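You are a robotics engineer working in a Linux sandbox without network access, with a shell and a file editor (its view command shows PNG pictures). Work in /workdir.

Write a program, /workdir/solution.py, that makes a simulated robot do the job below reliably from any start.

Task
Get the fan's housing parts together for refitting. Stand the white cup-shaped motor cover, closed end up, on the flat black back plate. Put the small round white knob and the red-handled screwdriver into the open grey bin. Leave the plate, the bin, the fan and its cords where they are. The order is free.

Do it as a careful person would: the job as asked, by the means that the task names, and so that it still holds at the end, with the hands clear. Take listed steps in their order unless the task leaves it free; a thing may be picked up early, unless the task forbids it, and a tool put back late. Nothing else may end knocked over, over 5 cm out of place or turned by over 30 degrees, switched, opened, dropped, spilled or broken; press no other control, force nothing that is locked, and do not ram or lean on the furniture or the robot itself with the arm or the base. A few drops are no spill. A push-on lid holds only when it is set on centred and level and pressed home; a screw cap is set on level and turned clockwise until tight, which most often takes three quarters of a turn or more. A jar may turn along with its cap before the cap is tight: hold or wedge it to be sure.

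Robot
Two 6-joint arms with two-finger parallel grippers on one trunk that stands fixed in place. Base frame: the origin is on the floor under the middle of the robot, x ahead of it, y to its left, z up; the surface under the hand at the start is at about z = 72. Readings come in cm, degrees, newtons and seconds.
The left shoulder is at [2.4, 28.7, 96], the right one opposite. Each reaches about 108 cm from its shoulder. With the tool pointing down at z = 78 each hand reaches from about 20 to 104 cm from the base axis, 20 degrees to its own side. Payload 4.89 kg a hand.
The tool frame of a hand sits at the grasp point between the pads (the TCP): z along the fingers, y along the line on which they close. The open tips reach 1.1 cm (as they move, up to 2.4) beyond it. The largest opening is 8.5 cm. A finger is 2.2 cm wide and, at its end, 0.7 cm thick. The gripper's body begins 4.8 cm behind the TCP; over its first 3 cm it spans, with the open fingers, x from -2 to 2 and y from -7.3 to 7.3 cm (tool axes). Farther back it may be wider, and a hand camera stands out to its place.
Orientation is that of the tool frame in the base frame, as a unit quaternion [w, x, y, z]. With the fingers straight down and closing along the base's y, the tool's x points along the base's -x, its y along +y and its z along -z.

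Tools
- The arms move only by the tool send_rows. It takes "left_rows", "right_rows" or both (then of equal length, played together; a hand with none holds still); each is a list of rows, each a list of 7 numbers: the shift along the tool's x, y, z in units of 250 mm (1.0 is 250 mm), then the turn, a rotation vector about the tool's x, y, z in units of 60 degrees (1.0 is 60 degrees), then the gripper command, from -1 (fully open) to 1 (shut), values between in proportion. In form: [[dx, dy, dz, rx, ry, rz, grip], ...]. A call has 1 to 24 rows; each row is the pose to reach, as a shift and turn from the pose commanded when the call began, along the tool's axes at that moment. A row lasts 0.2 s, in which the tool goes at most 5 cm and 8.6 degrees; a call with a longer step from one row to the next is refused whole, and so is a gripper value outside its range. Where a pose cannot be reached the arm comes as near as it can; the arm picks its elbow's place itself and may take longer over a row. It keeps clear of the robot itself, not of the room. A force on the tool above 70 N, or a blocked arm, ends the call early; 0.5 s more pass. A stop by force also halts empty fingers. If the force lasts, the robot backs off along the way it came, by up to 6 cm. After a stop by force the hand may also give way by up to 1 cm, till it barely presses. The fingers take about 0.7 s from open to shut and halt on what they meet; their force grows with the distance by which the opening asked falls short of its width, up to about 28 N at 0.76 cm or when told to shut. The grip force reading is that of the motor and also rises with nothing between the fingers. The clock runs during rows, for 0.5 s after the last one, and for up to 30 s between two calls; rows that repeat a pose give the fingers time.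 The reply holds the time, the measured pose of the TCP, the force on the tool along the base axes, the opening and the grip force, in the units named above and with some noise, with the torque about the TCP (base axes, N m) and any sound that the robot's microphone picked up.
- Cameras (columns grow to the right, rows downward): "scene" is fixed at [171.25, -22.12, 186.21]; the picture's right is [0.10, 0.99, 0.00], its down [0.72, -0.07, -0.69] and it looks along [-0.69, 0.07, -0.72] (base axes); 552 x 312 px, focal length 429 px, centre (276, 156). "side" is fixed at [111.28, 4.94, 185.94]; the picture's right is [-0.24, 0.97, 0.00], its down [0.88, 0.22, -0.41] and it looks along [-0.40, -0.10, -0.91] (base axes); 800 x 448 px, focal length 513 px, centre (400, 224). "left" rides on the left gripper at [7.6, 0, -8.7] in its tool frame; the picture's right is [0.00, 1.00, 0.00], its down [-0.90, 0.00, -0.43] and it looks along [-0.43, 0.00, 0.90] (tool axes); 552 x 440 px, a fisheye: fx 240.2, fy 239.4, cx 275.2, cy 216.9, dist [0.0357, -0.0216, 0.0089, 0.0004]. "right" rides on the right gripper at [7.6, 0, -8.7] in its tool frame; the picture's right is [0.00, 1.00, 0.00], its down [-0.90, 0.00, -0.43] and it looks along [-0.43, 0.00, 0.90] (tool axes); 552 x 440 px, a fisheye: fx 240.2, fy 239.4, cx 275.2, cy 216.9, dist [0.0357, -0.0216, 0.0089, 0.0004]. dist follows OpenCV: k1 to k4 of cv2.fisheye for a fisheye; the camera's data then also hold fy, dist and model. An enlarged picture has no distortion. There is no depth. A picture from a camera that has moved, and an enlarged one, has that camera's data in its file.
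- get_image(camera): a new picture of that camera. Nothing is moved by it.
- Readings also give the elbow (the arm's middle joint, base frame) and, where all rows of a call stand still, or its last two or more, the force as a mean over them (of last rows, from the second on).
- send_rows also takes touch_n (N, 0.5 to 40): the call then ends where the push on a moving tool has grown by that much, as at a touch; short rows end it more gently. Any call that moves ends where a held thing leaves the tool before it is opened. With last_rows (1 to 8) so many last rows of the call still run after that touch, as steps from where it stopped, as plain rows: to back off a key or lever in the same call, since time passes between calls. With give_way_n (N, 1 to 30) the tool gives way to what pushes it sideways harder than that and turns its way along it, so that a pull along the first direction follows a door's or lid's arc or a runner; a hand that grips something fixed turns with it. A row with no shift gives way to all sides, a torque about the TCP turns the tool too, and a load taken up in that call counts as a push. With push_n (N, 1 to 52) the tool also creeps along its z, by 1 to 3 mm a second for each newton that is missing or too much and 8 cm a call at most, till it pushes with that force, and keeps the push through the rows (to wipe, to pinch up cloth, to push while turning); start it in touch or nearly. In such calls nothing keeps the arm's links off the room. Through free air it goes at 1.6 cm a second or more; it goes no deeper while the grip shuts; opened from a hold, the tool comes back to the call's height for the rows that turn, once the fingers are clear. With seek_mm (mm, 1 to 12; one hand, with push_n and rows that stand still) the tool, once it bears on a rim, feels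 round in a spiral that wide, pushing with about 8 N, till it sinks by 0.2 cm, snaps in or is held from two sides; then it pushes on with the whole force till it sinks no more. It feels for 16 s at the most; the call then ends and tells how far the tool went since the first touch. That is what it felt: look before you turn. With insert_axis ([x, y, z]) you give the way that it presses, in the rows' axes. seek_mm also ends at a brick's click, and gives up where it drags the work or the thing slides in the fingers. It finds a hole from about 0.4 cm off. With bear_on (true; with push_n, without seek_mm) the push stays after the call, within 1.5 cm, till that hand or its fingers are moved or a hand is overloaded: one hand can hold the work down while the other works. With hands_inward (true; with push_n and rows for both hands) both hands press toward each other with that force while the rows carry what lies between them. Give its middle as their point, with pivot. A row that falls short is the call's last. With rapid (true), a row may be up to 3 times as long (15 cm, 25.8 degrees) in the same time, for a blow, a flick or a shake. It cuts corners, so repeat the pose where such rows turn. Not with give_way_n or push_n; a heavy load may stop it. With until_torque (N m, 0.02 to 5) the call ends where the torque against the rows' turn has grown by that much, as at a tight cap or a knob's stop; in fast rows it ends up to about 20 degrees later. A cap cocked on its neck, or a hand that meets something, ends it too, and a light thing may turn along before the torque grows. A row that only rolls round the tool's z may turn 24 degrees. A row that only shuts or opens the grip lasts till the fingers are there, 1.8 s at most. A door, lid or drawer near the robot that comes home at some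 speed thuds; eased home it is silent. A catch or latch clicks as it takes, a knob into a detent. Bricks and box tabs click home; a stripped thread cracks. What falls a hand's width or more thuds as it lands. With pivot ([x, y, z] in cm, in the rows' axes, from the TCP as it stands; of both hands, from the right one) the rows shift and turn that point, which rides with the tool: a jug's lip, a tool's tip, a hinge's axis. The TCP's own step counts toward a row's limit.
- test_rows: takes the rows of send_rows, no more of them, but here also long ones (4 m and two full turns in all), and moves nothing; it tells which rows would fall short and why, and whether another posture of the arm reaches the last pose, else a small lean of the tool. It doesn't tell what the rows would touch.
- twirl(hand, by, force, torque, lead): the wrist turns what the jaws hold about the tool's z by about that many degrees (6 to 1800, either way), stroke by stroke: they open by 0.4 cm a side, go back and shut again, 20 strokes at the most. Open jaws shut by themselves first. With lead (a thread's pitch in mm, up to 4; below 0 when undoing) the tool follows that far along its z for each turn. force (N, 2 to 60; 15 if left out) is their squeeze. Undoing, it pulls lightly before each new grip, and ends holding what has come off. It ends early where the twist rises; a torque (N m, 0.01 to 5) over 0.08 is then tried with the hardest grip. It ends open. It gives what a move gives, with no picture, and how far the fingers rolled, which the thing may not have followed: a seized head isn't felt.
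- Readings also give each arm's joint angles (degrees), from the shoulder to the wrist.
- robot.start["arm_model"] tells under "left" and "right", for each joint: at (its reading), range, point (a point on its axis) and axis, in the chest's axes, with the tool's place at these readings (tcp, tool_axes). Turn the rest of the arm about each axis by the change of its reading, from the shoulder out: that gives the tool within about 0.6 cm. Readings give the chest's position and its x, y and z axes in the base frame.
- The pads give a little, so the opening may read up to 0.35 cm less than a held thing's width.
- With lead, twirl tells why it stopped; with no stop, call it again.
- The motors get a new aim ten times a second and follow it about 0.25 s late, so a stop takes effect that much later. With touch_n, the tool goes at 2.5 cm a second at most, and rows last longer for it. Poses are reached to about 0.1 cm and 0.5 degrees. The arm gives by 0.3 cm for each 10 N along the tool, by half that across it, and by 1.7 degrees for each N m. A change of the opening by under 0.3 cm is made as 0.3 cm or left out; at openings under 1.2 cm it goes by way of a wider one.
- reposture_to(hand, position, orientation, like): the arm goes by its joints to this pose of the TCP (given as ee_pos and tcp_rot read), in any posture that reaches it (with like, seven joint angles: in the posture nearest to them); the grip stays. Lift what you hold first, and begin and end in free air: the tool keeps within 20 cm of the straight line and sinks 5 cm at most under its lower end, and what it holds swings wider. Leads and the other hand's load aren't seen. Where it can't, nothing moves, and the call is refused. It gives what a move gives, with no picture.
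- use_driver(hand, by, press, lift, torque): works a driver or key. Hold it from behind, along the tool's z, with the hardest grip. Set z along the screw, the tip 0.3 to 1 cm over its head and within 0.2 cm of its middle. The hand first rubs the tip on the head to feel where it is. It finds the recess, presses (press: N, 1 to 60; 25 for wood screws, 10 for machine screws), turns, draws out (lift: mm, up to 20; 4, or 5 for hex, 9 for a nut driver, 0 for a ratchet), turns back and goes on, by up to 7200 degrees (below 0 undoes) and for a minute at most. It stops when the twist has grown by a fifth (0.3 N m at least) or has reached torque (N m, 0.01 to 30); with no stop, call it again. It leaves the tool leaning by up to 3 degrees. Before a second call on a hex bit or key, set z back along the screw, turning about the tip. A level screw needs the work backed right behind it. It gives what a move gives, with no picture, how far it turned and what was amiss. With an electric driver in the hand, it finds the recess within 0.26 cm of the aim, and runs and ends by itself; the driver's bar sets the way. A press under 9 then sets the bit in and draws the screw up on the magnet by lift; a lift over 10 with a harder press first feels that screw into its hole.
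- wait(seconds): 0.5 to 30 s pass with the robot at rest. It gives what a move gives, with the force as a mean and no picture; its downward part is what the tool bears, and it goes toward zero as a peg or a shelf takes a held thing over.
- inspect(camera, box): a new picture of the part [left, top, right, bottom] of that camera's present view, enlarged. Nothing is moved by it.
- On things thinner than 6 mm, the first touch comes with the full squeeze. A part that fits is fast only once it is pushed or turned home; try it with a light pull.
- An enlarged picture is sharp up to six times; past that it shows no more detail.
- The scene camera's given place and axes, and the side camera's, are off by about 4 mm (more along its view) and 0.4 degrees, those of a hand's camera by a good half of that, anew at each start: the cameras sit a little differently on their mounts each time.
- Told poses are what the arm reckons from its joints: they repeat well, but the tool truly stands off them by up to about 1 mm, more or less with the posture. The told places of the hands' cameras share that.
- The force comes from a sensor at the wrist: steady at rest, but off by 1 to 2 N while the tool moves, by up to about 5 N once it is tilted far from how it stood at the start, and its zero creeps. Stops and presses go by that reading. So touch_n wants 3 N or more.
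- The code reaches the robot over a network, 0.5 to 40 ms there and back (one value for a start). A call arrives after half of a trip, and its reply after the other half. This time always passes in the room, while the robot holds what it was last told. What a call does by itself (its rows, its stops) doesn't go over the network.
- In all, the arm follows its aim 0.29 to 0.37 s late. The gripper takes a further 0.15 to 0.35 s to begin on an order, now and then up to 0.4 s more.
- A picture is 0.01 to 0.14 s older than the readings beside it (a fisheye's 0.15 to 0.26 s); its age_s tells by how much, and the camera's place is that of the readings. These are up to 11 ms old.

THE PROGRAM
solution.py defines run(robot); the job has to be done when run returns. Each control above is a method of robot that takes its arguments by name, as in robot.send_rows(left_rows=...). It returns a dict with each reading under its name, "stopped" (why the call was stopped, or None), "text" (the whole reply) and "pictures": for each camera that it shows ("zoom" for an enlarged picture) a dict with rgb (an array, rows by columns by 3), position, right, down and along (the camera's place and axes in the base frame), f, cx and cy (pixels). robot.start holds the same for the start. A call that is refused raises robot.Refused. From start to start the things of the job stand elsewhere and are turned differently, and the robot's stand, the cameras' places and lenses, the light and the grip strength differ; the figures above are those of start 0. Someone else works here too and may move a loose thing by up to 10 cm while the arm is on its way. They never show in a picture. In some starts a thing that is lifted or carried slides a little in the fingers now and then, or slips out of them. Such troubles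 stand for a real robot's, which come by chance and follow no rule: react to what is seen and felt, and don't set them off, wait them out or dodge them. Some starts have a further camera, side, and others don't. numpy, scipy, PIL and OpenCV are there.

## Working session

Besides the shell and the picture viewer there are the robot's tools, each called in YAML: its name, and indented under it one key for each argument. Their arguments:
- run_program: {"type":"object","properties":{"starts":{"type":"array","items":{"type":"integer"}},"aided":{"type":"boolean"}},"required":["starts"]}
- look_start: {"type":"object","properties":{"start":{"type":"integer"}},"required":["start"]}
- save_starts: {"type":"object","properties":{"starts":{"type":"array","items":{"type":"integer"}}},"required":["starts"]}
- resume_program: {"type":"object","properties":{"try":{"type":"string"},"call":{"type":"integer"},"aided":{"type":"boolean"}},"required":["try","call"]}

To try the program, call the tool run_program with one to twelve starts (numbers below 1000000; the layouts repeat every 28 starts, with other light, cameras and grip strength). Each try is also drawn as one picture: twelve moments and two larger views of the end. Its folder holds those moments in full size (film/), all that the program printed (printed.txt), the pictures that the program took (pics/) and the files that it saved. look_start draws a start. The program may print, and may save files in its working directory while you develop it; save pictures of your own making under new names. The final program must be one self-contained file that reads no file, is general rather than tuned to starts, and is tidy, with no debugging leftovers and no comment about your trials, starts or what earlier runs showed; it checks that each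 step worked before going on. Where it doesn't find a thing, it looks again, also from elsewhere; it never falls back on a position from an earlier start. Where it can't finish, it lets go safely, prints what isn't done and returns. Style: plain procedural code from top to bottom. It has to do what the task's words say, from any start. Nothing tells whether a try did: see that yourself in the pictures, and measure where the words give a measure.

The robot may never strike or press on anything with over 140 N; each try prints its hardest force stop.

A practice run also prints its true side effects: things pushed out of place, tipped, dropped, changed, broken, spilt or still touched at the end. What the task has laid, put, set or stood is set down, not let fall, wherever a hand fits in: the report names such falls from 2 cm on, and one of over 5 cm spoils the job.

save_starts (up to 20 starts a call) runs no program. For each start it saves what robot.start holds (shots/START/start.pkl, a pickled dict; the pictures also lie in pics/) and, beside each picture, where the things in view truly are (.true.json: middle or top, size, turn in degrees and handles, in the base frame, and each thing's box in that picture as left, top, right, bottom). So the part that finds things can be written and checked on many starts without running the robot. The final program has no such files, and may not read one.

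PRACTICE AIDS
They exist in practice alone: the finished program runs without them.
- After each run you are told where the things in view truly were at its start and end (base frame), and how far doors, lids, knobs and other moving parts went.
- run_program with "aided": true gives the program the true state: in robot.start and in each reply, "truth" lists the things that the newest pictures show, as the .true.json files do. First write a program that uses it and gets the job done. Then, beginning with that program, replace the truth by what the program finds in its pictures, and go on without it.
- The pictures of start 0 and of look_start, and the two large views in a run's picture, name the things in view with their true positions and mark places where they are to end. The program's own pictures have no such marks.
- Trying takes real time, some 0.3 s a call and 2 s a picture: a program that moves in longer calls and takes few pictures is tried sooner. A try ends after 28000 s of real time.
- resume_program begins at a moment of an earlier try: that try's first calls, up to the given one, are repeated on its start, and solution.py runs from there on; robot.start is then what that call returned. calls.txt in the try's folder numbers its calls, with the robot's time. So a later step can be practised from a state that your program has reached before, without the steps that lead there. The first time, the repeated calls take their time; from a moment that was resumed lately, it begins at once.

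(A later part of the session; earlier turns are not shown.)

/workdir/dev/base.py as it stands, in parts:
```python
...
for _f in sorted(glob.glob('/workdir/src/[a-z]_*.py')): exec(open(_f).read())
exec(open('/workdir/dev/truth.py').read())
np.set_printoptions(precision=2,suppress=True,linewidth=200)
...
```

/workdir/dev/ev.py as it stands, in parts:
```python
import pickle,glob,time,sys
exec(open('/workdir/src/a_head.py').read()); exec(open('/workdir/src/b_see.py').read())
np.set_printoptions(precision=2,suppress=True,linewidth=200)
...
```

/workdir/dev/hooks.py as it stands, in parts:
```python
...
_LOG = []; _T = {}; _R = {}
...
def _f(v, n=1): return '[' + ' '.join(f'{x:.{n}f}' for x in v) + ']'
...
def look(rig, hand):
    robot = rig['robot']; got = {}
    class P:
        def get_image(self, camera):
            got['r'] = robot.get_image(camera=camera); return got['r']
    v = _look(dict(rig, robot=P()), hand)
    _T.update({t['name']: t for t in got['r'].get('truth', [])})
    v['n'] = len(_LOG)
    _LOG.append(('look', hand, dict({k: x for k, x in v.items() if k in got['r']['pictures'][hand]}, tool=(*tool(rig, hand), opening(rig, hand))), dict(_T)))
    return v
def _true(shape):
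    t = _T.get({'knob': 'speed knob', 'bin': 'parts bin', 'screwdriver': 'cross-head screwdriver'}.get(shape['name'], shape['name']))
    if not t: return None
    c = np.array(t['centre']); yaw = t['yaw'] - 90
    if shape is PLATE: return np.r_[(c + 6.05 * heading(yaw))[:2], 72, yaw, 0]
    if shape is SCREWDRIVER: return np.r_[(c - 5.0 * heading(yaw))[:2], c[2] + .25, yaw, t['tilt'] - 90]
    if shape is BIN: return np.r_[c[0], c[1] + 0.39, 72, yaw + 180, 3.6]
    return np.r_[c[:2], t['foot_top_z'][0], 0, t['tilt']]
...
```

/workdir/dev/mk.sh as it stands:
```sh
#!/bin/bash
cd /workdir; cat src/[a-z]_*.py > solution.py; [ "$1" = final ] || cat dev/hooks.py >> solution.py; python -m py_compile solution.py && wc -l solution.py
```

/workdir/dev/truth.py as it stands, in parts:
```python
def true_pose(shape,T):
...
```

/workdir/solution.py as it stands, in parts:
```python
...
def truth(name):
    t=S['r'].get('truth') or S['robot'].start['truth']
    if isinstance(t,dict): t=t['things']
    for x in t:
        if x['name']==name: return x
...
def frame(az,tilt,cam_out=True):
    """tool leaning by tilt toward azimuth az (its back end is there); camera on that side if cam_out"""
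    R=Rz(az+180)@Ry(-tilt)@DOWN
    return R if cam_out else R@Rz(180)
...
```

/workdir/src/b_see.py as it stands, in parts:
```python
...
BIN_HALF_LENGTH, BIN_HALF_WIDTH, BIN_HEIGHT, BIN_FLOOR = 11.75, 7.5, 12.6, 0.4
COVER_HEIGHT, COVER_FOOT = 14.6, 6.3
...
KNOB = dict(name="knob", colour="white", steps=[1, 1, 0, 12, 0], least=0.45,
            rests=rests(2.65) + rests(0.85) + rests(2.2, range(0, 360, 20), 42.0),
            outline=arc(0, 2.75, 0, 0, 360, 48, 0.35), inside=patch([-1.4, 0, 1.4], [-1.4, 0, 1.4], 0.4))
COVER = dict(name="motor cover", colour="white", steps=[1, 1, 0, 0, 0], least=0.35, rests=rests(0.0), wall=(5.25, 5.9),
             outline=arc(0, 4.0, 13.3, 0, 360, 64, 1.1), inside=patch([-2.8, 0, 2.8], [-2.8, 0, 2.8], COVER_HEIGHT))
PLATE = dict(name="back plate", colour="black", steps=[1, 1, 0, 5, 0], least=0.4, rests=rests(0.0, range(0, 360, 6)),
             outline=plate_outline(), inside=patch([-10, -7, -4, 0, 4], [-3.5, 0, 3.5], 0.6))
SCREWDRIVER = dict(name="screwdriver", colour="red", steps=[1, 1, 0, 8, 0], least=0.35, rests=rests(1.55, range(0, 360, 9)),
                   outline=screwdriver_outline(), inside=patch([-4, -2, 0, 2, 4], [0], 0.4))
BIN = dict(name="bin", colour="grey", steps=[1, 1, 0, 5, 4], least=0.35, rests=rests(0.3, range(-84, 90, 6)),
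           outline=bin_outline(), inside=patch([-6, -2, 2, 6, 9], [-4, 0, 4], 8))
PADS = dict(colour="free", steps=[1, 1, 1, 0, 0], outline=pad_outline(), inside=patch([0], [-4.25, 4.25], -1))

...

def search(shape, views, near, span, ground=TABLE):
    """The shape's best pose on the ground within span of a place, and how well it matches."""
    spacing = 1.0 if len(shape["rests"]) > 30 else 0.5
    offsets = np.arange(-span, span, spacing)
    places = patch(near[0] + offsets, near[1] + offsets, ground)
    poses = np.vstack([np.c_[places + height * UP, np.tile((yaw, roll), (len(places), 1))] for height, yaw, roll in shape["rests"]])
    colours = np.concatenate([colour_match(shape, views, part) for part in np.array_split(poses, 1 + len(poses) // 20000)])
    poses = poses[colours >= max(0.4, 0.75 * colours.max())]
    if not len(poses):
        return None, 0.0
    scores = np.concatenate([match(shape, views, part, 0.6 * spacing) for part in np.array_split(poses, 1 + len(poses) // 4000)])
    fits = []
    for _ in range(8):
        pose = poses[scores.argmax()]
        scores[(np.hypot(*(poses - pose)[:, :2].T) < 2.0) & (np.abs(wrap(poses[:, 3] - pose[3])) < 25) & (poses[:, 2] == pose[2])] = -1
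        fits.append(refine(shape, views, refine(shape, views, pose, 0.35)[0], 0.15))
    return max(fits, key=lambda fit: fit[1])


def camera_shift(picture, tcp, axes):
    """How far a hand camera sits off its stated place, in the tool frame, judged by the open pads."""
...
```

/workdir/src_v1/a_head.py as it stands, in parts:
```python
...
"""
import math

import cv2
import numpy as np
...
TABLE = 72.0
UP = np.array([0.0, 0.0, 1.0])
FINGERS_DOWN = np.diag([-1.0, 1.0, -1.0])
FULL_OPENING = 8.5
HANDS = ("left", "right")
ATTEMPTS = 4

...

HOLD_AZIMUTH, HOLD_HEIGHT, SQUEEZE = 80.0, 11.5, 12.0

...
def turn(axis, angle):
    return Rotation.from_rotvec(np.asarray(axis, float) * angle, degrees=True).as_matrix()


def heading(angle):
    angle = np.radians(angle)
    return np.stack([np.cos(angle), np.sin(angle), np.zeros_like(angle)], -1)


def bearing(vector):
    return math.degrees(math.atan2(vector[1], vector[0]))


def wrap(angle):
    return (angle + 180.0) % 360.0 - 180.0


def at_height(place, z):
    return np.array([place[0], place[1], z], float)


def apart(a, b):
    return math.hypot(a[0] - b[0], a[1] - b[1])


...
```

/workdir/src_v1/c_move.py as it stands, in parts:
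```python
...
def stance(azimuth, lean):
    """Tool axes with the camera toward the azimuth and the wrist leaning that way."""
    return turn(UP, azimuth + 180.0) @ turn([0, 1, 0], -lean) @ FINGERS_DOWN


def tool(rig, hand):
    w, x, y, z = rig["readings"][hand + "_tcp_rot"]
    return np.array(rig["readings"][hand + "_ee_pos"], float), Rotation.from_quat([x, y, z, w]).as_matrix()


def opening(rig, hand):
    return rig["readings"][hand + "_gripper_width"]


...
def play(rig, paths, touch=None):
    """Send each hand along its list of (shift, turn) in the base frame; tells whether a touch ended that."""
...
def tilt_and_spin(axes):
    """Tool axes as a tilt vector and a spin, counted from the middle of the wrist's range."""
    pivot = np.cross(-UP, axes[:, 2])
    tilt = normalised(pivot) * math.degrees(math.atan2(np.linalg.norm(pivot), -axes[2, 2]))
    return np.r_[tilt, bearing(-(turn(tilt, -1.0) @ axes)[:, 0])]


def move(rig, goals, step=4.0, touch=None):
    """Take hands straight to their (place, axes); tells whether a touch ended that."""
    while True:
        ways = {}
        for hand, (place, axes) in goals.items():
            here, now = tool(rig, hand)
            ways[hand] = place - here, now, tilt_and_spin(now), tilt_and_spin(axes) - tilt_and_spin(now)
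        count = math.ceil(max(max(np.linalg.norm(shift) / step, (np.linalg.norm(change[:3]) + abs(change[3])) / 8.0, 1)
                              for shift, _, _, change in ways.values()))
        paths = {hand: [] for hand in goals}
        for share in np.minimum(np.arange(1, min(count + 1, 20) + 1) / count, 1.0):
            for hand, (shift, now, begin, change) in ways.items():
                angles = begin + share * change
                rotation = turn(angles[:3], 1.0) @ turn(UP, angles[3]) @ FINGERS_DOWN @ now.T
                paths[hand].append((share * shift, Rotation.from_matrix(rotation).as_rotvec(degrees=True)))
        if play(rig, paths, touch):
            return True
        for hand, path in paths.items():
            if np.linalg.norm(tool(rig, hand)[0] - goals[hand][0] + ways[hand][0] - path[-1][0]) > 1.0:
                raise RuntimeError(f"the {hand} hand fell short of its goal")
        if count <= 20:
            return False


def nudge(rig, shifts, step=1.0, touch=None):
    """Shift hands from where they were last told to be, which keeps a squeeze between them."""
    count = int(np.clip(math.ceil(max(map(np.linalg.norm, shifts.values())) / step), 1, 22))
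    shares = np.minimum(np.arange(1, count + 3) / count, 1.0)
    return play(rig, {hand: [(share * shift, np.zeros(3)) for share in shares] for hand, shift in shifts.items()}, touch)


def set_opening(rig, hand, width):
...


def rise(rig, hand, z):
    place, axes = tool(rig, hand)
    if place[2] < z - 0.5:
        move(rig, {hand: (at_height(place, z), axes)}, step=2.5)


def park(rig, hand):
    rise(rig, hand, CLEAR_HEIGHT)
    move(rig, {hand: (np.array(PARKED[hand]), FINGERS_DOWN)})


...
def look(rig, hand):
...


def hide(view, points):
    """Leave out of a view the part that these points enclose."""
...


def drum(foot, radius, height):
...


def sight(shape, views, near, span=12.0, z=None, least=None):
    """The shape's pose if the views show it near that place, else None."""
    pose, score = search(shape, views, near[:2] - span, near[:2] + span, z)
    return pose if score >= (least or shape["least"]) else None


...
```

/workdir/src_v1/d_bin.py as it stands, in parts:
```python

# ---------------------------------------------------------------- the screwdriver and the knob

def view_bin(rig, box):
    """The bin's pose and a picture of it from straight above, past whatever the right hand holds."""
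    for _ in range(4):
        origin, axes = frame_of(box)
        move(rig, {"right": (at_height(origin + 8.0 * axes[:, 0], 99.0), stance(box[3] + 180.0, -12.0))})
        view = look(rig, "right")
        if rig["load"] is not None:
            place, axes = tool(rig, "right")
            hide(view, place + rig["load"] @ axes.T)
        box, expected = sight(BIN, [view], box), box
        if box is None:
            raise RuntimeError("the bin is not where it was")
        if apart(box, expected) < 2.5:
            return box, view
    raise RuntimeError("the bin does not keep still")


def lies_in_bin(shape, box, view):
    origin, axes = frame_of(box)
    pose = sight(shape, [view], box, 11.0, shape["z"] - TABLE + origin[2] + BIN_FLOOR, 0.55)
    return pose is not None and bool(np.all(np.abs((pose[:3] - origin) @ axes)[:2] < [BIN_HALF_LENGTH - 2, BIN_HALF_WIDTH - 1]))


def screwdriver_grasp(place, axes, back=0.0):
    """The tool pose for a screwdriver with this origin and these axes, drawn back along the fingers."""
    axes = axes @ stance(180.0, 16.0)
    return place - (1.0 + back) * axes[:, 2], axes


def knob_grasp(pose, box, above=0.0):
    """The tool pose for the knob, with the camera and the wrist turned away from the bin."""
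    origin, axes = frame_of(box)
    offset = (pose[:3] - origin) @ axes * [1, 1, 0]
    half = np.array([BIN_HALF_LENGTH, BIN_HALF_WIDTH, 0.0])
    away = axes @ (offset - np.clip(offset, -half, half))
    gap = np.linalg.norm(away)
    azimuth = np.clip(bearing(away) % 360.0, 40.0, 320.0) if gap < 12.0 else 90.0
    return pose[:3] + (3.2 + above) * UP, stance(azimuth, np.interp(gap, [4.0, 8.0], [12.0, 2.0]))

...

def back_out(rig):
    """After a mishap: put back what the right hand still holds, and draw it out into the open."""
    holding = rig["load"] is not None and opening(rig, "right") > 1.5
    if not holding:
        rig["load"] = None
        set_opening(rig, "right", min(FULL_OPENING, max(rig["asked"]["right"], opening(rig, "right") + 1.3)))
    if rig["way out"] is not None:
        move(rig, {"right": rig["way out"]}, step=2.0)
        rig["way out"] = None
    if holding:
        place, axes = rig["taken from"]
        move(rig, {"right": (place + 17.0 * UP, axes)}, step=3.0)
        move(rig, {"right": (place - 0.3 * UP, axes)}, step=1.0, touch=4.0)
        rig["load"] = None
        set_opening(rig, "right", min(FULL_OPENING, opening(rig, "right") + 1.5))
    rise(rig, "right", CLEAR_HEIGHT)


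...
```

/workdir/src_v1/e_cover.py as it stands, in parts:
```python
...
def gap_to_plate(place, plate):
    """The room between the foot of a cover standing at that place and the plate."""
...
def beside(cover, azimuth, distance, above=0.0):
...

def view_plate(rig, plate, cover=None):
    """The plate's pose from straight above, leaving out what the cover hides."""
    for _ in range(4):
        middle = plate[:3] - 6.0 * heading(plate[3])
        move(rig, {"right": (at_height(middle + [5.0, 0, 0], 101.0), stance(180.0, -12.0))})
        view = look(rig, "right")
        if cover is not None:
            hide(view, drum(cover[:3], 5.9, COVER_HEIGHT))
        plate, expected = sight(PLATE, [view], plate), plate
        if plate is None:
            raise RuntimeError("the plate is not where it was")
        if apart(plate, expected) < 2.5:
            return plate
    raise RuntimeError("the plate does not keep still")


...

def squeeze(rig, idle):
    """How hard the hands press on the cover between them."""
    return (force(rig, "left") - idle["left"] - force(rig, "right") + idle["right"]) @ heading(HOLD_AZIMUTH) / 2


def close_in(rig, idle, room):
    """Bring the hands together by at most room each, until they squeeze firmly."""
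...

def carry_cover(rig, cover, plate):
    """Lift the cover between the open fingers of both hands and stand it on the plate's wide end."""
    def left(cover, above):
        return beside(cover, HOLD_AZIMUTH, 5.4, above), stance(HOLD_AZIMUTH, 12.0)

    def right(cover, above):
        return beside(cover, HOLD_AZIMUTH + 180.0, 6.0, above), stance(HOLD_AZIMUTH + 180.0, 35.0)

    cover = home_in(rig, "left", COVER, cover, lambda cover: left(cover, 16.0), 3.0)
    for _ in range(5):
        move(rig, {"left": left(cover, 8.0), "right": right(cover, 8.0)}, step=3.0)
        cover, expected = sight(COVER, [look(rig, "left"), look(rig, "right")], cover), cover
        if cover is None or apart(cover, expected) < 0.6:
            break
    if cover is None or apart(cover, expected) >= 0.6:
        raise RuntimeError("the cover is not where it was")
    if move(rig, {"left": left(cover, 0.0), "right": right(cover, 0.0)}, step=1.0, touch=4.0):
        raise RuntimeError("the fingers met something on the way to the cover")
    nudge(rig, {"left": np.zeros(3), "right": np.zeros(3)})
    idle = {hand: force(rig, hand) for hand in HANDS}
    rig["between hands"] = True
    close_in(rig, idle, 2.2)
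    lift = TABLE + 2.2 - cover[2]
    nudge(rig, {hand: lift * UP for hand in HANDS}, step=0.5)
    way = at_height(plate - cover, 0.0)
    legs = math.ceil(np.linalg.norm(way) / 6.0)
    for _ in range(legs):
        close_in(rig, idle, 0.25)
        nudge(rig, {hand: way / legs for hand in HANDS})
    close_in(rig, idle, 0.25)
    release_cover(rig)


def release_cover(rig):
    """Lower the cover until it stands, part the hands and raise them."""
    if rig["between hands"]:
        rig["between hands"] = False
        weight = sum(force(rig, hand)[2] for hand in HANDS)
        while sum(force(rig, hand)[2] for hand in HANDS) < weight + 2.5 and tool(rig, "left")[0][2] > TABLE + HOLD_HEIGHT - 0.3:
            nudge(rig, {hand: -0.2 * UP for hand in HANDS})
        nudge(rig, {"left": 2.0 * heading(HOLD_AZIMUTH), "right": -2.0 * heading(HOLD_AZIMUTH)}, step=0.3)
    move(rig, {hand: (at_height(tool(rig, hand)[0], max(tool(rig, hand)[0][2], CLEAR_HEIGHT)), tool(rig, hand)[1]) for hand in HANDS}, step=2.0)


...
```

```bash
cd /workdir && python - <<'E'
s=open('src/a_head.py').read()
a=s.index("ATTEMPTS = 4"); b=s.index("HOLD_AZIMUTH,")
s=s[:a]+'''ATTEMPTS = 5
TOUCH = 4.0

CLEAR_HEIGHT = 94.0
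RIGHT_ARM_FOOT = (6.0, -42.0)
PARKED = {"left": (48.0, 30.0, 112.0), "right": (48.0, -30.0, 112.0)}
LOOKOUTS = {"left": [(50, 28, 112, 0), (50, 6, 112, 0), (48, 40, 108, -8), (44, 22, 104, 5), (58, 16, 106, -12)],
            "right": [(52, -26, 112, 0), (52, -40, 110, 0), (50, -10, 110, 0), (66, -24, 108, 12), (62, -20, 102, -12)]}

'''+s[b:]
open('src/a_head.py','w').write(s)

s=open('src/c_move.py').read()
a=s.index("def move("); b=s.index("def nudge(")
s=s[:a]+'''def move(rig, goals, step=4.0, touch=None):
    """Take hands straight toward their (place, axes); tells whether they got there."""
    while True:
        ways = {}
        for hand, (place, axes) in goals.items():
            here, now = tool(rig, hand)
            ways[hand] = place - here, now, tilt_and_spin(now), tilt_and_spin(axes) - tilt_and_spin(now)
        count = math.ceil(max(max(np.linalg.norm(shift) / step, (np.linalg.norm(change[:3]) + abs(change[3])) / 8.0, 1)
                              for shift, _, _, change in ways.values()))
        paths = {hand: [] for hand in goals}
        for share in np.minimum(np.arange(1, min(count + 1, 20) + 1) / count, 1.0):
            for hand, (shift, now, begin, change) in ways.items():
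                angles = begin + share * change
                rotation = turn(angles[:3], 1.0) @ turn(UP, angles[3]) @ FINGERS_DOWN @ now.T
                paths[hand].append((share * shift, Rotation.from_matrix(rotation).as_rotvec(degrees=True)))
        if play(rig, paths, touch):
            return False
        for hand, path in paths.items():
            if np.linalg.norm(tool(rig, hand)[0] - goals[hand][0] + ways[hand][0] - path[-1][0]) > 1.0:
                return False
        if count <= 20:
            return True


def arrive(rig, goals, step=4.0, touch=None):
    if not move(rig, goals, step, touch):
        raise RuntimeError(rig["readings"]["stopped"] or "a hand fell short of its goal")


'''+s[b:]
a=s.index("def rise("); b=s.index("def park(")
s=s[:a]+'''def rise(rig, hand, z):
    """Draw a hand back along its fingers up to that height."""
    place, axes = tool(rig, hand)
    if place[2] < z - 0.5:
        move(rig, {hand: (place + (z - place[2]) * axes[:, 2] / axes[2, 2], axes)}, step=2.5)


'''+s[b:]
a=s.index("def sight(")
s=s[:a]+'''def sight(shape, views, near, span=12.0):
    """The shape's pose if the views show it near that place, else None."""
    pose, score = search(shape, views, near, span)
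    return pose if score >= shape["least"] else None


def find(rig, hand, shape):
    """Search the table from one lookout after another, until a picture leaves no doubt."""
    fits = []
    for x, y, z, lean in LOOKOUTS[hand]:
        move(rig, {hand: (np.array([x, y, z]), stance(180.0, lean))})
        fits.append(search(shape, [look(rig, hand)], (x + 14.0 + lean, y), 33.0))
        if fits[-1][1] > shape["least"] + 0.1:
            break
    pose, score = max(fits, key=lambda fit: fit[1])
    if score < shape["least"]:
        raise RuntimeError(f"the {shape['name']} is nowhere in sight")
    return pose


def hover_over(rig, shape, pose, goals, height):
    """Follow a thing at goals(pose, height), clear above everything, until a picture shows it where expected."""
    for _ in range(5):
        hands = goals(pose, height)
        move(rig, hands, step=3.0)
        pose, expected = sight(shape, [look(rig, hand) for hand in hands], pose), pose
        if pose is None:
            break
        if apart(pose, expected) < 2.0:
            return pose
    raise RuntimeError(f"the {shape['name']} is not where it was")


def come_down(rig, shape, pose, goals, height):
    """Go down to goals(pose, 0), with a close look at that height on the way."""
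    for _ in range(4):
        hands = goals(pose, height)
        arrive(rig, hands, step=1.0, touch=TOUCH + 1.0)
        expected = pose
        pose, score = search(shape, [look(rig, hand) for hand in hands], expected, 8.0)
        if score < 0.7 * shape["least"] or apart(pose, expected) > 2.5:
            break
        if apart(pose, expected) < 0.6:
            arrive(rig, goals(pose, 1.0), step=1.0, touch=TOUCH)
            move(rig, goals(pose, 0.0), step=0.5, touch=TOUCH)
            return pose
    raise RuntimeError(f"the {shape['name']} is not where it was")


def frame_of(pose):
    """The origin and axes of a thing's own frame."""
    return pose[:3], turn(UP, pose[3]) @ turn([1, 0, 0], pose[4])
'''
open('src/c_move.py','w').write(s)

open('src/d_bin.py','w').write('''

# ---------------------------------------------------------------- the screwdriver and the knob

def view_bin(rig, box):
    """The bin's pose as seen from straight above; box is where it was seen last, if anywhere."""
    for _ in range(4):
        if box is None:
            box = find(rig, "right", BIN)
        move(rig, {"right": (at_height(box[:3] + 8.0 * heading(box[3]), 99.0), stance(box[3] + 180.0, -12.0))})
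        box, expected = sight(BIN, [look(rig, "right")], box), box
        if box is not None and apart(box, expected) < 1.5:
            return box
    raise RuntimeError("the bin is not where it was")


def off_bin(pose, box):
    """The level way from the nearest point of the bin to a thing, which is zero inside."""
    axes = turn(UP, box[3])
    offset = at_height(pose - box, 0.0) @ axes
    half = np.array([BIN_HALF_LENGTH, BIN_HALF_WIDTH, 0.0])
    return axes @ (offset - np.clip(offset, -half, half))


def screwdriver_grasp(pose, back):
    """The right hand on the handle, drawn back along the fingers; it leans more to reach further."""
    lean = np.interp(apart(pose, RIGHT_ARM_FOOT), [97.5, 106.0], [SCREWDRIVER_LEAN, 42.0])
    axes = stance(pose[3] + 180.0, lean)
    return {"right": (pose[:3] - (1.0 + back) * axes[:, 2], axes)}


def knob_grasp(pose, above, box, facing=None):
    """The right hand round the knob: camera and wrist away from the bin, the jaws across a tipped knob's slope."""
    away = off_bin(pose, box)
    freedom = np.interp(np.linalg.norm(away), [6.0, 13.0], [0.0, 1.0])
    azimuth = bearing(away) % 360.0
    azimuth += freedom * wrap((90.0 if facing is None else facing) - azimuth)
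    height = 3.2 if pose[2] > TABLE + 2.5 else 2.0
    axes = stance(np.clip(azimuth % 360.0, 35.0, 325.0), np.interp(np.linalg.norm(away), [4.0, 8.0], [12.0, 2.0]))
    return {"right": (at_height(pose, TABLE + height + above), axes)}


def check_hold(rig, shape):
    if not shape["widths"][0] < opening(rig, "right") < shape["widths"][1]:
        raise RuntimeError(f"the {shape['name']} is not in the fingers")


def pick_up(rig, shape, pose, box):
    rig["asked"]["right"] = shape["approach"]
    grasp = screwdriver_grasp if shape is SCREWDRIVER else partial(knob_grasp, box=box)
    pose = hover_over(rig, shape, pose, grasp, 17.0)
    if shape is KNOB and pose[4]:
        grasp = partial(grasp, facing=pose[3] - 90.0)
        pose = hover_over(rig, shape, pose, grasp, 17.0)
    rig["way out"] = grasp(pose, 17.0)
    pose = come_down(rig, shape, pose, grasp, 7.0)
    set_opening(rig, "right", shape["shut"])
    check_hold(rig, shape)
    rig["taken from"] = partial(grasp, pose)
    arrive(rig, grasp(pose, 4.0), step=1.0)
    arrive(rig, grasp(pose, shape["lift"]), step=2.5)
    rig["way out"] = None
    check_hold(rig, shape)


def set_in_bin(rig, shape, box):
    """The screwdriver goes in slantwise, past the ledge on the back wall, and the knob beside it."""
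    origin, axes = frame_of(box)
    floor = origin + BIN_FLOOR * axes[:, 2]
    if shape is SCREWDRIVER:
        slant = axes @ turn(UP, -19.0)
        tool_axes = slant @ stance(180.0, SCREWDRIVER_LEAN)
        place = floor + axes @ [10.4, -5.9, 1.55] - 15.9 * slant[:, 0] - tool_axes[:, 2]
        way = [(-1.4, 0, 20.0), (-1.4, 0, 8.0), (0, 0, 6.0), (0, 0, 1.0), (0, 0, -1.0)]
    else:
        tool_axes = axes @ turn([0, 1, 0], -10.0) @ stance(90.0, 0.0)
        place = floor + axes @ [-1.5, 3.0, 3.2]
        way = [(0, 0, 15.0), (0, 0, 1.0), (0, 0, -1.3)]
    goals = [{"right": (place + axes @ offset, tool_axes)} for offset in way]
    arrive(rig, goals[0], step=3.0)
    check_hold(rig, shape)
    look(rig, "right")
    rig["way out"] = goals[0]
    for goal in goals[1:]:
        if not move(rig, goal, step=0.4 if goal is goals[-1] else 1.5, touch=TOUCH):
            break
    if (tool(rig, "right")[0] - place) @ axes[:, 2] > 1.8:
        raise RuntimeError(f"the {shape['name']} met something on its way into the bin")
    check_hold(rig, shape)
    let_go(rig)


def let_go(rig):
    rig["taken from"] = None
    set_opening(rig, "right", min(FULL_OPENING, opening(rig, "right") + 1.3))


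def back_out(rig):
    """Bring the right hand out into the open, empty: what it still holds goes back where it was."""
    holding = rig["taken from"] is not None and opening(rig, "right") > rig["asked"]["right"] + 0.5
    if not holding and rig["asked"]["right"] < 4.0:
        let_go(rig)
    way_out, rig["way out"] = rig["way out"], None
    if way_out is not None:
        move(rig, way_out, step=2.0)
    if holding:
        rise(rig, "right", 103.0)
        arrive(rig, rig["taken from"](28.0), step=3.0)
        move(rig, rig["taken from"](-0.3), step=1.0, touch=2 * TOUCH)
        let_go(rig)
    rig["taken from"] = None
    rise(rig, "right", CLEAR_HEIGHT)
    rig["asked"]["right"] = FULL_OPENING


def bring_to_bin(rig, shape):
    for attempt in range(ATTEMPTS + 1):
        try:
            back_out(rig)
            rig["bin"] = view_bin(rig, rig["bin"])
            pose = find(rig, "right", shape)
            if not off_bin(pose, rig["bin"]).any():
                return True
            if attempt < ATTEMPTS:
                pick_up(rig, shape, pose, rig["bin"])
                set_in_bin(rig, shape, rig["bin"])
        except rig["troubles"] as trouble:
            print(f"{shape['name']}: {trouble}")
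    return False
''')

s=open('src/e_cover.py').read()
a=s.index("def view_plate("); b=s.index("def squeeze(")
s=s[:a]+'''def view_plate(rig, plate):
    """The poses of the plate and, if it stands near, of the cover, as seen from straight above."""
    for _ in range(4):
        if plate is None:
            plate = find(rig, "left", PLATE)
        move(rig, {"left": (at_height(plate[:3] + [3.5, 0, 0], 103.0), FINGERS_DOWN)})
        view = look(rig, "left")
        cover = sight(COVER, [view], plate, 24.0)
        if cover is not None:
            hide(view, drum(cover[:3], 5.9, COVER_HEIGHT))
        plate, expected = sight(PLATE, [view], plate), plate
        if plate is not None and apart(plate, expected) < 1.5:
            return plate, cover
    raise RuntimeError("the plate is not where it was")


def slide_cover(rig, cover, plate):
    """Push the cover toward the plate in the fork of the open left hand, which leans over it to spare the wall."""
    def course(cover):
        return np.clip(bearing(plate - cover), -130.0, -90.0)

    def behind(cover, above, distance=5.6, travel=0.0):
        azimuth = course(cover) + 195.0
        return {"left": (beside(cover, azimuth, distance, above) + travel * heading(course(cover)), stance(azimuth + 180.0, 15.0))}

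    cover = come_down(rig, COVER, hover_over(rig, COVER, cover, behind, 16.0), behind, 8.0)
    way = heading(course(cover))
    travel = 0.0
    while gap_to_plate(cover[:3] + travel * way, plate) > 3.5 and (plate - cover)[:3] @ way > travel + 6.0:
        travel += 0.5
    arrive(rig, behind(cover, 0.0, 4.3), step=0.5, touch=TOUCH + 1.0)
    arrive(rig, behind(cover, 0.0, 4.3, travel), step=0.8, touch=TOUCH + 1.0)
    move(rig, behind(cover, 0.0, 5.8, travel), step=0.7)


'''+s[b:]
a=s.index("def carry_cover("); b=s.index("    nudge(rig, {\"left\": np.zeros(3)")
s=s[:a]+'''def carry_cover(rig, cover, plate):
    """Lift the cover between the open fingers of both hands and stand it on the plate's wide end."""
    def astride(cover, above):
        return {"left": (beside(cover, HOLD_AZIMUTH, 5.4, above), stance(HOLD_AZIMUTH, 12.0)),
                "right": (beside(cover, HOLD_AZIMUTH + 180.0, 6.0, above), stance(HOLD_AZIMUTH + 180.0, 35.0))}

    move(rig, {"left": astride(cover, 16.0)["left"]})
    cover = come_down(rig, COVER, hover_over(rig, COVER, cover, astride, 16.0), astride, 8.0)
'''+s[b:]
s=s.replace('''    close_in(rig, idle, 0.25)
    release_cover(rig)
''','''    close_in(rig, idle, 0.25)
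''')
a=s.index("    move(rig, {hand: (at_height(tool(rig, hand)[0], max(")
s=s[:a]+'''    low = {hand: tool(rig, hand) for hand in HANDS if tool(rig, hand)[0][2] < CLEAR_HEIGHT - 0.5}
    if low:
        move(rig, {hand: (at_height(place, CLEAR_HEIGHT + 2.0), axes) for hand, (place, axes) in low.items()}, step=2.0)


def bring_to_plate(rig):
    plate = None
    for attempt in range(ATTEMPTS + 2):
        try:
            release_cover(rig)
            park(rig, "right")
            plate, cover = view_plate(rig, plate)
            if cover is None:
                cover = find(rig, "left", COVER)
            if apart(cover, plate) < 1.2:
                return True
            if attempt <= ATTEMPTS:
                far = gap_to_plate(cover, plate) > 7.0 and cover[1] > plate[1] + 12.0
                (slide_cover if far else carry_cover)(rig, cover, plate)
        except rig["troubles"] as trouble:
            print(f"motor cover: {trouble}")
    return False


# ---------------------------------------------------------------- the job

def run(robot):
    rig = {"robot": robot, "readings": robot.start, "troubles": (RuntimeError, robot.Refused),
           "asked": dict.fromkeys(HANDS, FULL_OPENING), "camera shift": {},
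           "bin": None, "taken from": None, "way out": None, "between hands": False}
    for hand in HANDS:
        rig["camera shift"][hand] = camera_shift(robot.start["pictures"][hand], *tool(rig, hand))
    undone = [shape["name"] for shape in (SCREWDRIVER, KNOB) if not bring_to_bin(rig, shape)]
    if not bring_to_plate(rig):
        undone.append(COVER["name"])
    try:
        for hand in HANDS:
            park(rig, hand)
    except rig["troubles"] as trouble:
        print(f"parking the hands: {trouble}")
    print("Not done: " + ", ".join(undone) if undone else "Done.")
'''
open('src/e_cover.py','w').write(s)

s=open('src/d_bin.py').read()
s=s.replace('''            back_out(rig)
            rig["bin"] =''','''            back_out(rig)
            park(rig, "left")
            rig["bin"] =''')
open('src/d_bin.py','w').write(s)
s=open('src/c_move.py').read()
s=s.replace('''    rise(rig, hand, CLEAR_HEIGHT)
    move(rig, {hand: (np.array(PARKED[hand]), FINGERS_DOWN)})''','''    rise(rig, hand, CLEAR_HEIGHT)
    if np.linalg.norm(tool(rig, hand)[0] - PARKED[hand]) > 1.0:
        move(rig, {hand: (np.array(PARKED[hand]), FINGERS_DOWN)})''')
open('src/c_move.py','w').write(s)
s=open('src/a_head.py').read()
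s=s.replace("import math\n","import math\nfrom functools import partial\n").replace("HOLD_AZIMUTH,","SCREWDRIVER_LEAN = 16.0\nHOLD_AZIMUTH,")
open('src/a_head.py','w').write(s)
s=open('src/b_see.py').read()
s=s.replace('''PADS = dict(''','''KNOB.update(approach=FULL_OPENING, shut=2.5, widths=(3.1, 6.8), lift=16.0)
SCREWDRIVER.update(approach=5.2, shut=0.0, widths=(2.3, 3.7), lift=22.0)
PADS = dict(''')
open('src/b_see.py','w').write(s)

h=open('dev/hooks_v1.py').read()
a=h.index("def _true("); b=h.index("def search(")
h=h[:a]+open('dev/truth.py').read()+"def _true(shape): return true_pose(shape,_T)\n"+h[b:]
h=h.replace("""    _LOG.append(('look',""","""    if rig['taken from'] is not None:
        _p, _a = tool(rig, hand)
        for _n in ('speed knob', 'cross-head screwdriver'):
            _t = _T.get(_n)
            if _t and np.linalg.norm(_t['centre'] - _p) < 12: _R['f'].write(f"      held#{len(_LOG)} {_n} in tool {_f((_t['centre'] - _p) @ _a, 2)} tilt {_t['tilt']}\\n")
    _LOG.append(('look',""")
open('dev/hooks.py','w').write(h)
E
dev/mk.sh; python -m pyflakes solution.py 2>/dev/null | head
```

```text
818 solution.py
```

run_program:
  starts: [29,30,33,34,39,40]
  aided: true

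```text
start 29: the program ran to its end; ended at 270 s after 166 calls; force stops 0; side effects: none; picture: runs/014_start29/film.png
truly, at the start (base frame, cm): motor cover middle [63.6, 34.6, 79.3], turned 5.0 degrees; back plate middle [53.3, 8.0, 72.4], turned -71.0 degrees; speed knob middle [59.4, -18.8, 73.7], turned -111.0 degrees; parts bin middle [62.4, -40.1, 78.7], turned -89.0 degrees; cross-head screwdriver middle [92.5, -19.4, 73.3], turned 93.0 degrees; front guard middle [99.3, 7.9, 93.0], turned 18.0 degrees
truly, at the end (base frame, cm): motor cover middle [47.5, 5.9, 79.8], turned 2.0 degrees; back plate middle [53.3, 8.0, 72.4], turned -71.0 degrees; speed knob middle [61.2, -37.0, 74.5], turned -108.0 degrees; parts bin middle [62.3, -39.8, 78.6], turned -89.0 degrees; cross-head screwdriver middle [62.7, -42.1, 74.0], turned 72.0 degrees
truly, parts that move: fan base turns from -8 (shut) to 25 (open) degrees: 0 at the start, 0 to 0 on the way, 0 at the end; fan rotor turns from 0 (shut) to 360 (open) degrees: 0 at the start, 0 to 0 on the way, 0 at the end; swivel neck turns from -40 (shut) to 40 (open) degrees: -24.6 at the start, -24.6 to -24.6 on the way, -24.6 at the end
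motor cover: the back plate is nowhere in sight
motor cover: the back plate is nowhere in sight
motor cover: the back plate is nowhere in sight
motor cover: the back plate is nowhere in sight
motor cover: the back plate is nowhere in sight
Not done: motor cover

start 30: the program ran to its end; ended at 304 s after 178 calls; force stops 0; side effects: none; picture: runs/014_start30/film.png
truly, at the start (base frame, cm): motor cover middle [64.0, 55.9, 79.3], turned -116.0 degrees; back plate middle [65.4, 14.7, 72.4], turned -154.0 degrees; speed knob middle [60.3, -7.7, 73.7], turned -143.0 degrees; parts bin middle [72.4, -30.1, 78.7], turned -89.0 degrees; cross-head screwdriver middle [102.5, -9.4, 73.3], turned 93.0 degrees
truly, at the end (base frame, cm): motor cover middle [62.7, 19.8, 79.8], turned -117.0 degrees; back plate middle [65.4, 14.7, 72.4], turned -154.0 degrees; speed knob middle [71.4, -26.5, 74.5], turned -168.0 degrees; parts bin middle [72.4, -29.8, 78.6], turned -89.0 degrees; cross-head screwdriver middle [72.5, -32.0, 74.0], turned 72.0 degrees
truly, parts that move: clamp screw turns from 0 (shut) to 1440 (open) degrees: 720 at the start, 720 to 720 on the way, 720 at the end; fan rotor turns from 0 (shut) to 360 (open) degrees: 0 at the start, 0 to 0 on the way, 0 at the end; fan base turns from -8 (shut) to 25 (open) degrees: 0 at the start, 0 to 0 on the way, 0 at the end; swivel neck turns from -40 (shut) to 40 (open) degrees: -24.6 at the start, -24.6 to -24.6 on the way, -24.6 at the end
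knob: the knob is not where it was
motor cover: the back plate is nowhere in sight
motor cover: the back plate is nowhere in sight
motor cover: the back plate is nowhere in sight
motor cover: the back plate is nowhere in sight
motor cover: the back plate is nowhere in sight
Not done: motor cover

start 33: the program ran to its end; ended at 289 s after 165 calls; force stops 0; side effects: none; picture: runs/014_start33/film.png
truly, at the start (base frame, cm): motor cover middle [48.3, 18.6, 79.3], turned -12.0 degrees; back plate middle [50.9, -4.1, 72.4], turned -82.0 degrees; speed knob middle [47.1, -30.9, 73.7], turned -155.0 degrees; parts bin middle [57.4, -45.1, 78.7], turned -89.0 degrees; cross-head screwdriver middle [87.5, -24.4, 73.3], turned 93.0 degrees
truly, at the end (base frame, cm): motor cover middle [44.8, -4.8, 79.8], turned -9.0 degrees; back plate middle [50.9, -4.1, 72.4], turned -82.0 degrees; speed knob middle [56.3, -42.1, 74.7], turned -158.0 degrees; parts bin middle [57.5, -45.0, 78.6], turned -89.0 degrees; cross-head screwdriver middle [57.8, -47.3, 73.9], turned 71.0 degrees
truly, parts that move: fan base turns from -8 (shut) to 25 (open) degrees: 0 at the start, 0 to 0 on the way, 0 at the end; fan rotor turns from 0 (shut) to 360 (open) degrees: 0 at the start, 0 to 0 on the way, 0 at the end; swivel neck turns from -40 (shut) to 40 (open) degrees: -24.6 at the start, -24.6 to -24.6 on the way, -24.6 at the end
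motor cover: the back plate is nowhere in sight
motor cover: the back plate is nowhere in sight
motor cover: the back plate is nowhere in sight
motor cover: the back plate is nowhere in sight
motor cover: the back plate is nowhere in sight
Not done: motor cover

start 34: the program ran to its end; ended at 211 s after 106 calls; force stops 0; side effects: none; picture: runs/014_start34/film.png
truly, at the start (base frame, cm): motor cover middle [70.2, 28.7, 79.3], turned -59.0 degrees; back plate middle [64.6, 6.8, 72.4], turned 80.0 degrees; speed knob middle [69.6, -22.5, 73.7], turned -80.0 degrees; parts bin middle [67.4, -35.1, 78.7], turned -89.0 degrees; cross-head screwdriver middle [97.5, -14.4, 73.3], turned 93.0 degrees
truly, at the end (base frame, cm): motor cover middle [70.3, 5.7, 79.8], turned -59.0 degrees; back plate middle [64.6, 6.8, 72.4], turned 80.0 degrees; speed knob middle [65.9, -31.8, 74.4], turned -69.0 degrees; parts bin middle [67.3, -34.8, 78.6], turned -89.0 degrees; cross-head screwdriver middle [67.5, -37.0, 74.0], turned 72.0 degrees
truly, parts that move: clamp screw turns from 0 (shut) to 1440 (open) degrees: 720 at the start, 720 to 720 on the way, 720 at the end; fan rotor turns from 0 (shut) to 360 (open) degrees: 0 at the start, 0 to 0 on the way, 0 at the end; fan base turns from -8 (shut) to 25 (open) degrees: 0 at the start, 0 to 0 on the way, 0 at the end; swivel neck turns from -40 (shut) to 40 (open) degrees: -24.6 at the start, -24.6 to -24.6 on the way, -24.6 at the end
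Done.

start 39: the program ran to its end; ended at 287 s after 168 calls; force stops 0; side effects: none; picture: runs/014_start39/film.png
truly, at the start (base frame, cm): motor cover middle [53.7, 49.6, 79.3], turned -99.0 degrees; back plate middle [64.3, 18.9, 72.4], turned -14.0 degrees; speed knob middle [53.8, -4.5, 73.7], turned -16.0 degrees; parts bin middle [62.4, -30.1, 78.7], turned -89.0 degrees; cross-head screwdriver middle [92.5, -9.4, 73.3], turned 93.0 degrees; front guard middle [99.3, 17.9, 93.0], turned 18.0 degrees; pivot bolt middle [78.3, 13.9, 72.5], turned -93.0 degrees; fan rotor middle [101.5, 17.8, 89.9], turned to 0.0 degrees (shut 0.0, open 360.0)
truly, at the end (base frame, cm): motor cover middle [62.8, 12.7, 79.8], turned -98.0 degrees; back plate middle [64.3, 18.9, 72.4], turned -14.0 degrees; speed knob middle [60.5, -26.3, 74.3], turned -7.0 degrees; parts bin middle [62.4, -29.8, 78.6], turned -89.0 degrees; cross-head screwdriver middle [62.7, -32.1, 74.0], turned 72.0 degrees
truly, parts that move: fan rotor turns from 0 (shut) to 360 (open) degrees: 0 at the start, 0 to 0 on the way, 0 at the end; fan base turns from -8 (shut) to 25 (open) degrees: 0 at the start, 0 to 0 on the way, 0 at the end; swivel neck turns from -40 (shut) to 40 (open) degrees: -24.6 at the start, -24.6 to -24.6 on the way, -24.6 at the end
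motor cover: the back plate is nowhere in sight
motor cover: the back plate is nowhere in sight
motor cover: the back plate is nowhere in sight
motor cover: the back plate is nowhere in sight
motor cover: the back plate is nowhere in sight
Not done: motor cover

start 40: the program ran to its end; ended at 284 s after 163 calls; force stops 0; side effects: none; picture: runs/014_start40/film.png
truly, at the start (base frame, cm): motor cover middle [48.6, 35.5, 79.3], turned -144.0 degrees; back plate middle [49.4, 8.5, 72.4], turned 166.0 degrees; speed knob middle [47.1, -15.7, 73.7], turned -29.0 degrees; parts bin middle [57.4, -30.1, 78.7], turned -89.0 degrees; cross-head screwdriver middle [87.5, -9.4, 73.3], turned 93.0 degrees
truly, at the end (base frame, cm): motor cover middle [50.8, 14.0, 79.8], turned -147.0 degrees; back plate middle [49.4, 8.5, 72.4], turned 166.0 degrees; speed knob middle [55.3, -26.3, 74.3], turned -25.0 degrees; parts bin middle [57.3, -29.8, 78.6], turned -89.0 degrees; cross-head screwdriver middle [57.4, -32.0, 74.0], turned 72.0 degrees
truly, parts that move: fan rotor turns from 0 (shut) to 360 (open) degrees: 0 at the start, 0 to 0 on the way, 0 at the end; fan base turns from -8 (shut) to 25 (open) degrees: 0 at the start, 0 to 0 on the way, 0 at the end; swivel neck turns from -40 (shut) to 40 (open) degrees: -24.6 at the start, -24.6 to -24.6 on the way, -24.6 at the end
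motor cover: the motor cover is not where it was
motor cover: the back plate is nowhere in sight
motor cover: the back plate is nowhere in sight
motor cover: the back plate is nowhere in sight
motor cover: the back plate is nowhere in sight
Not done: motor cover
```

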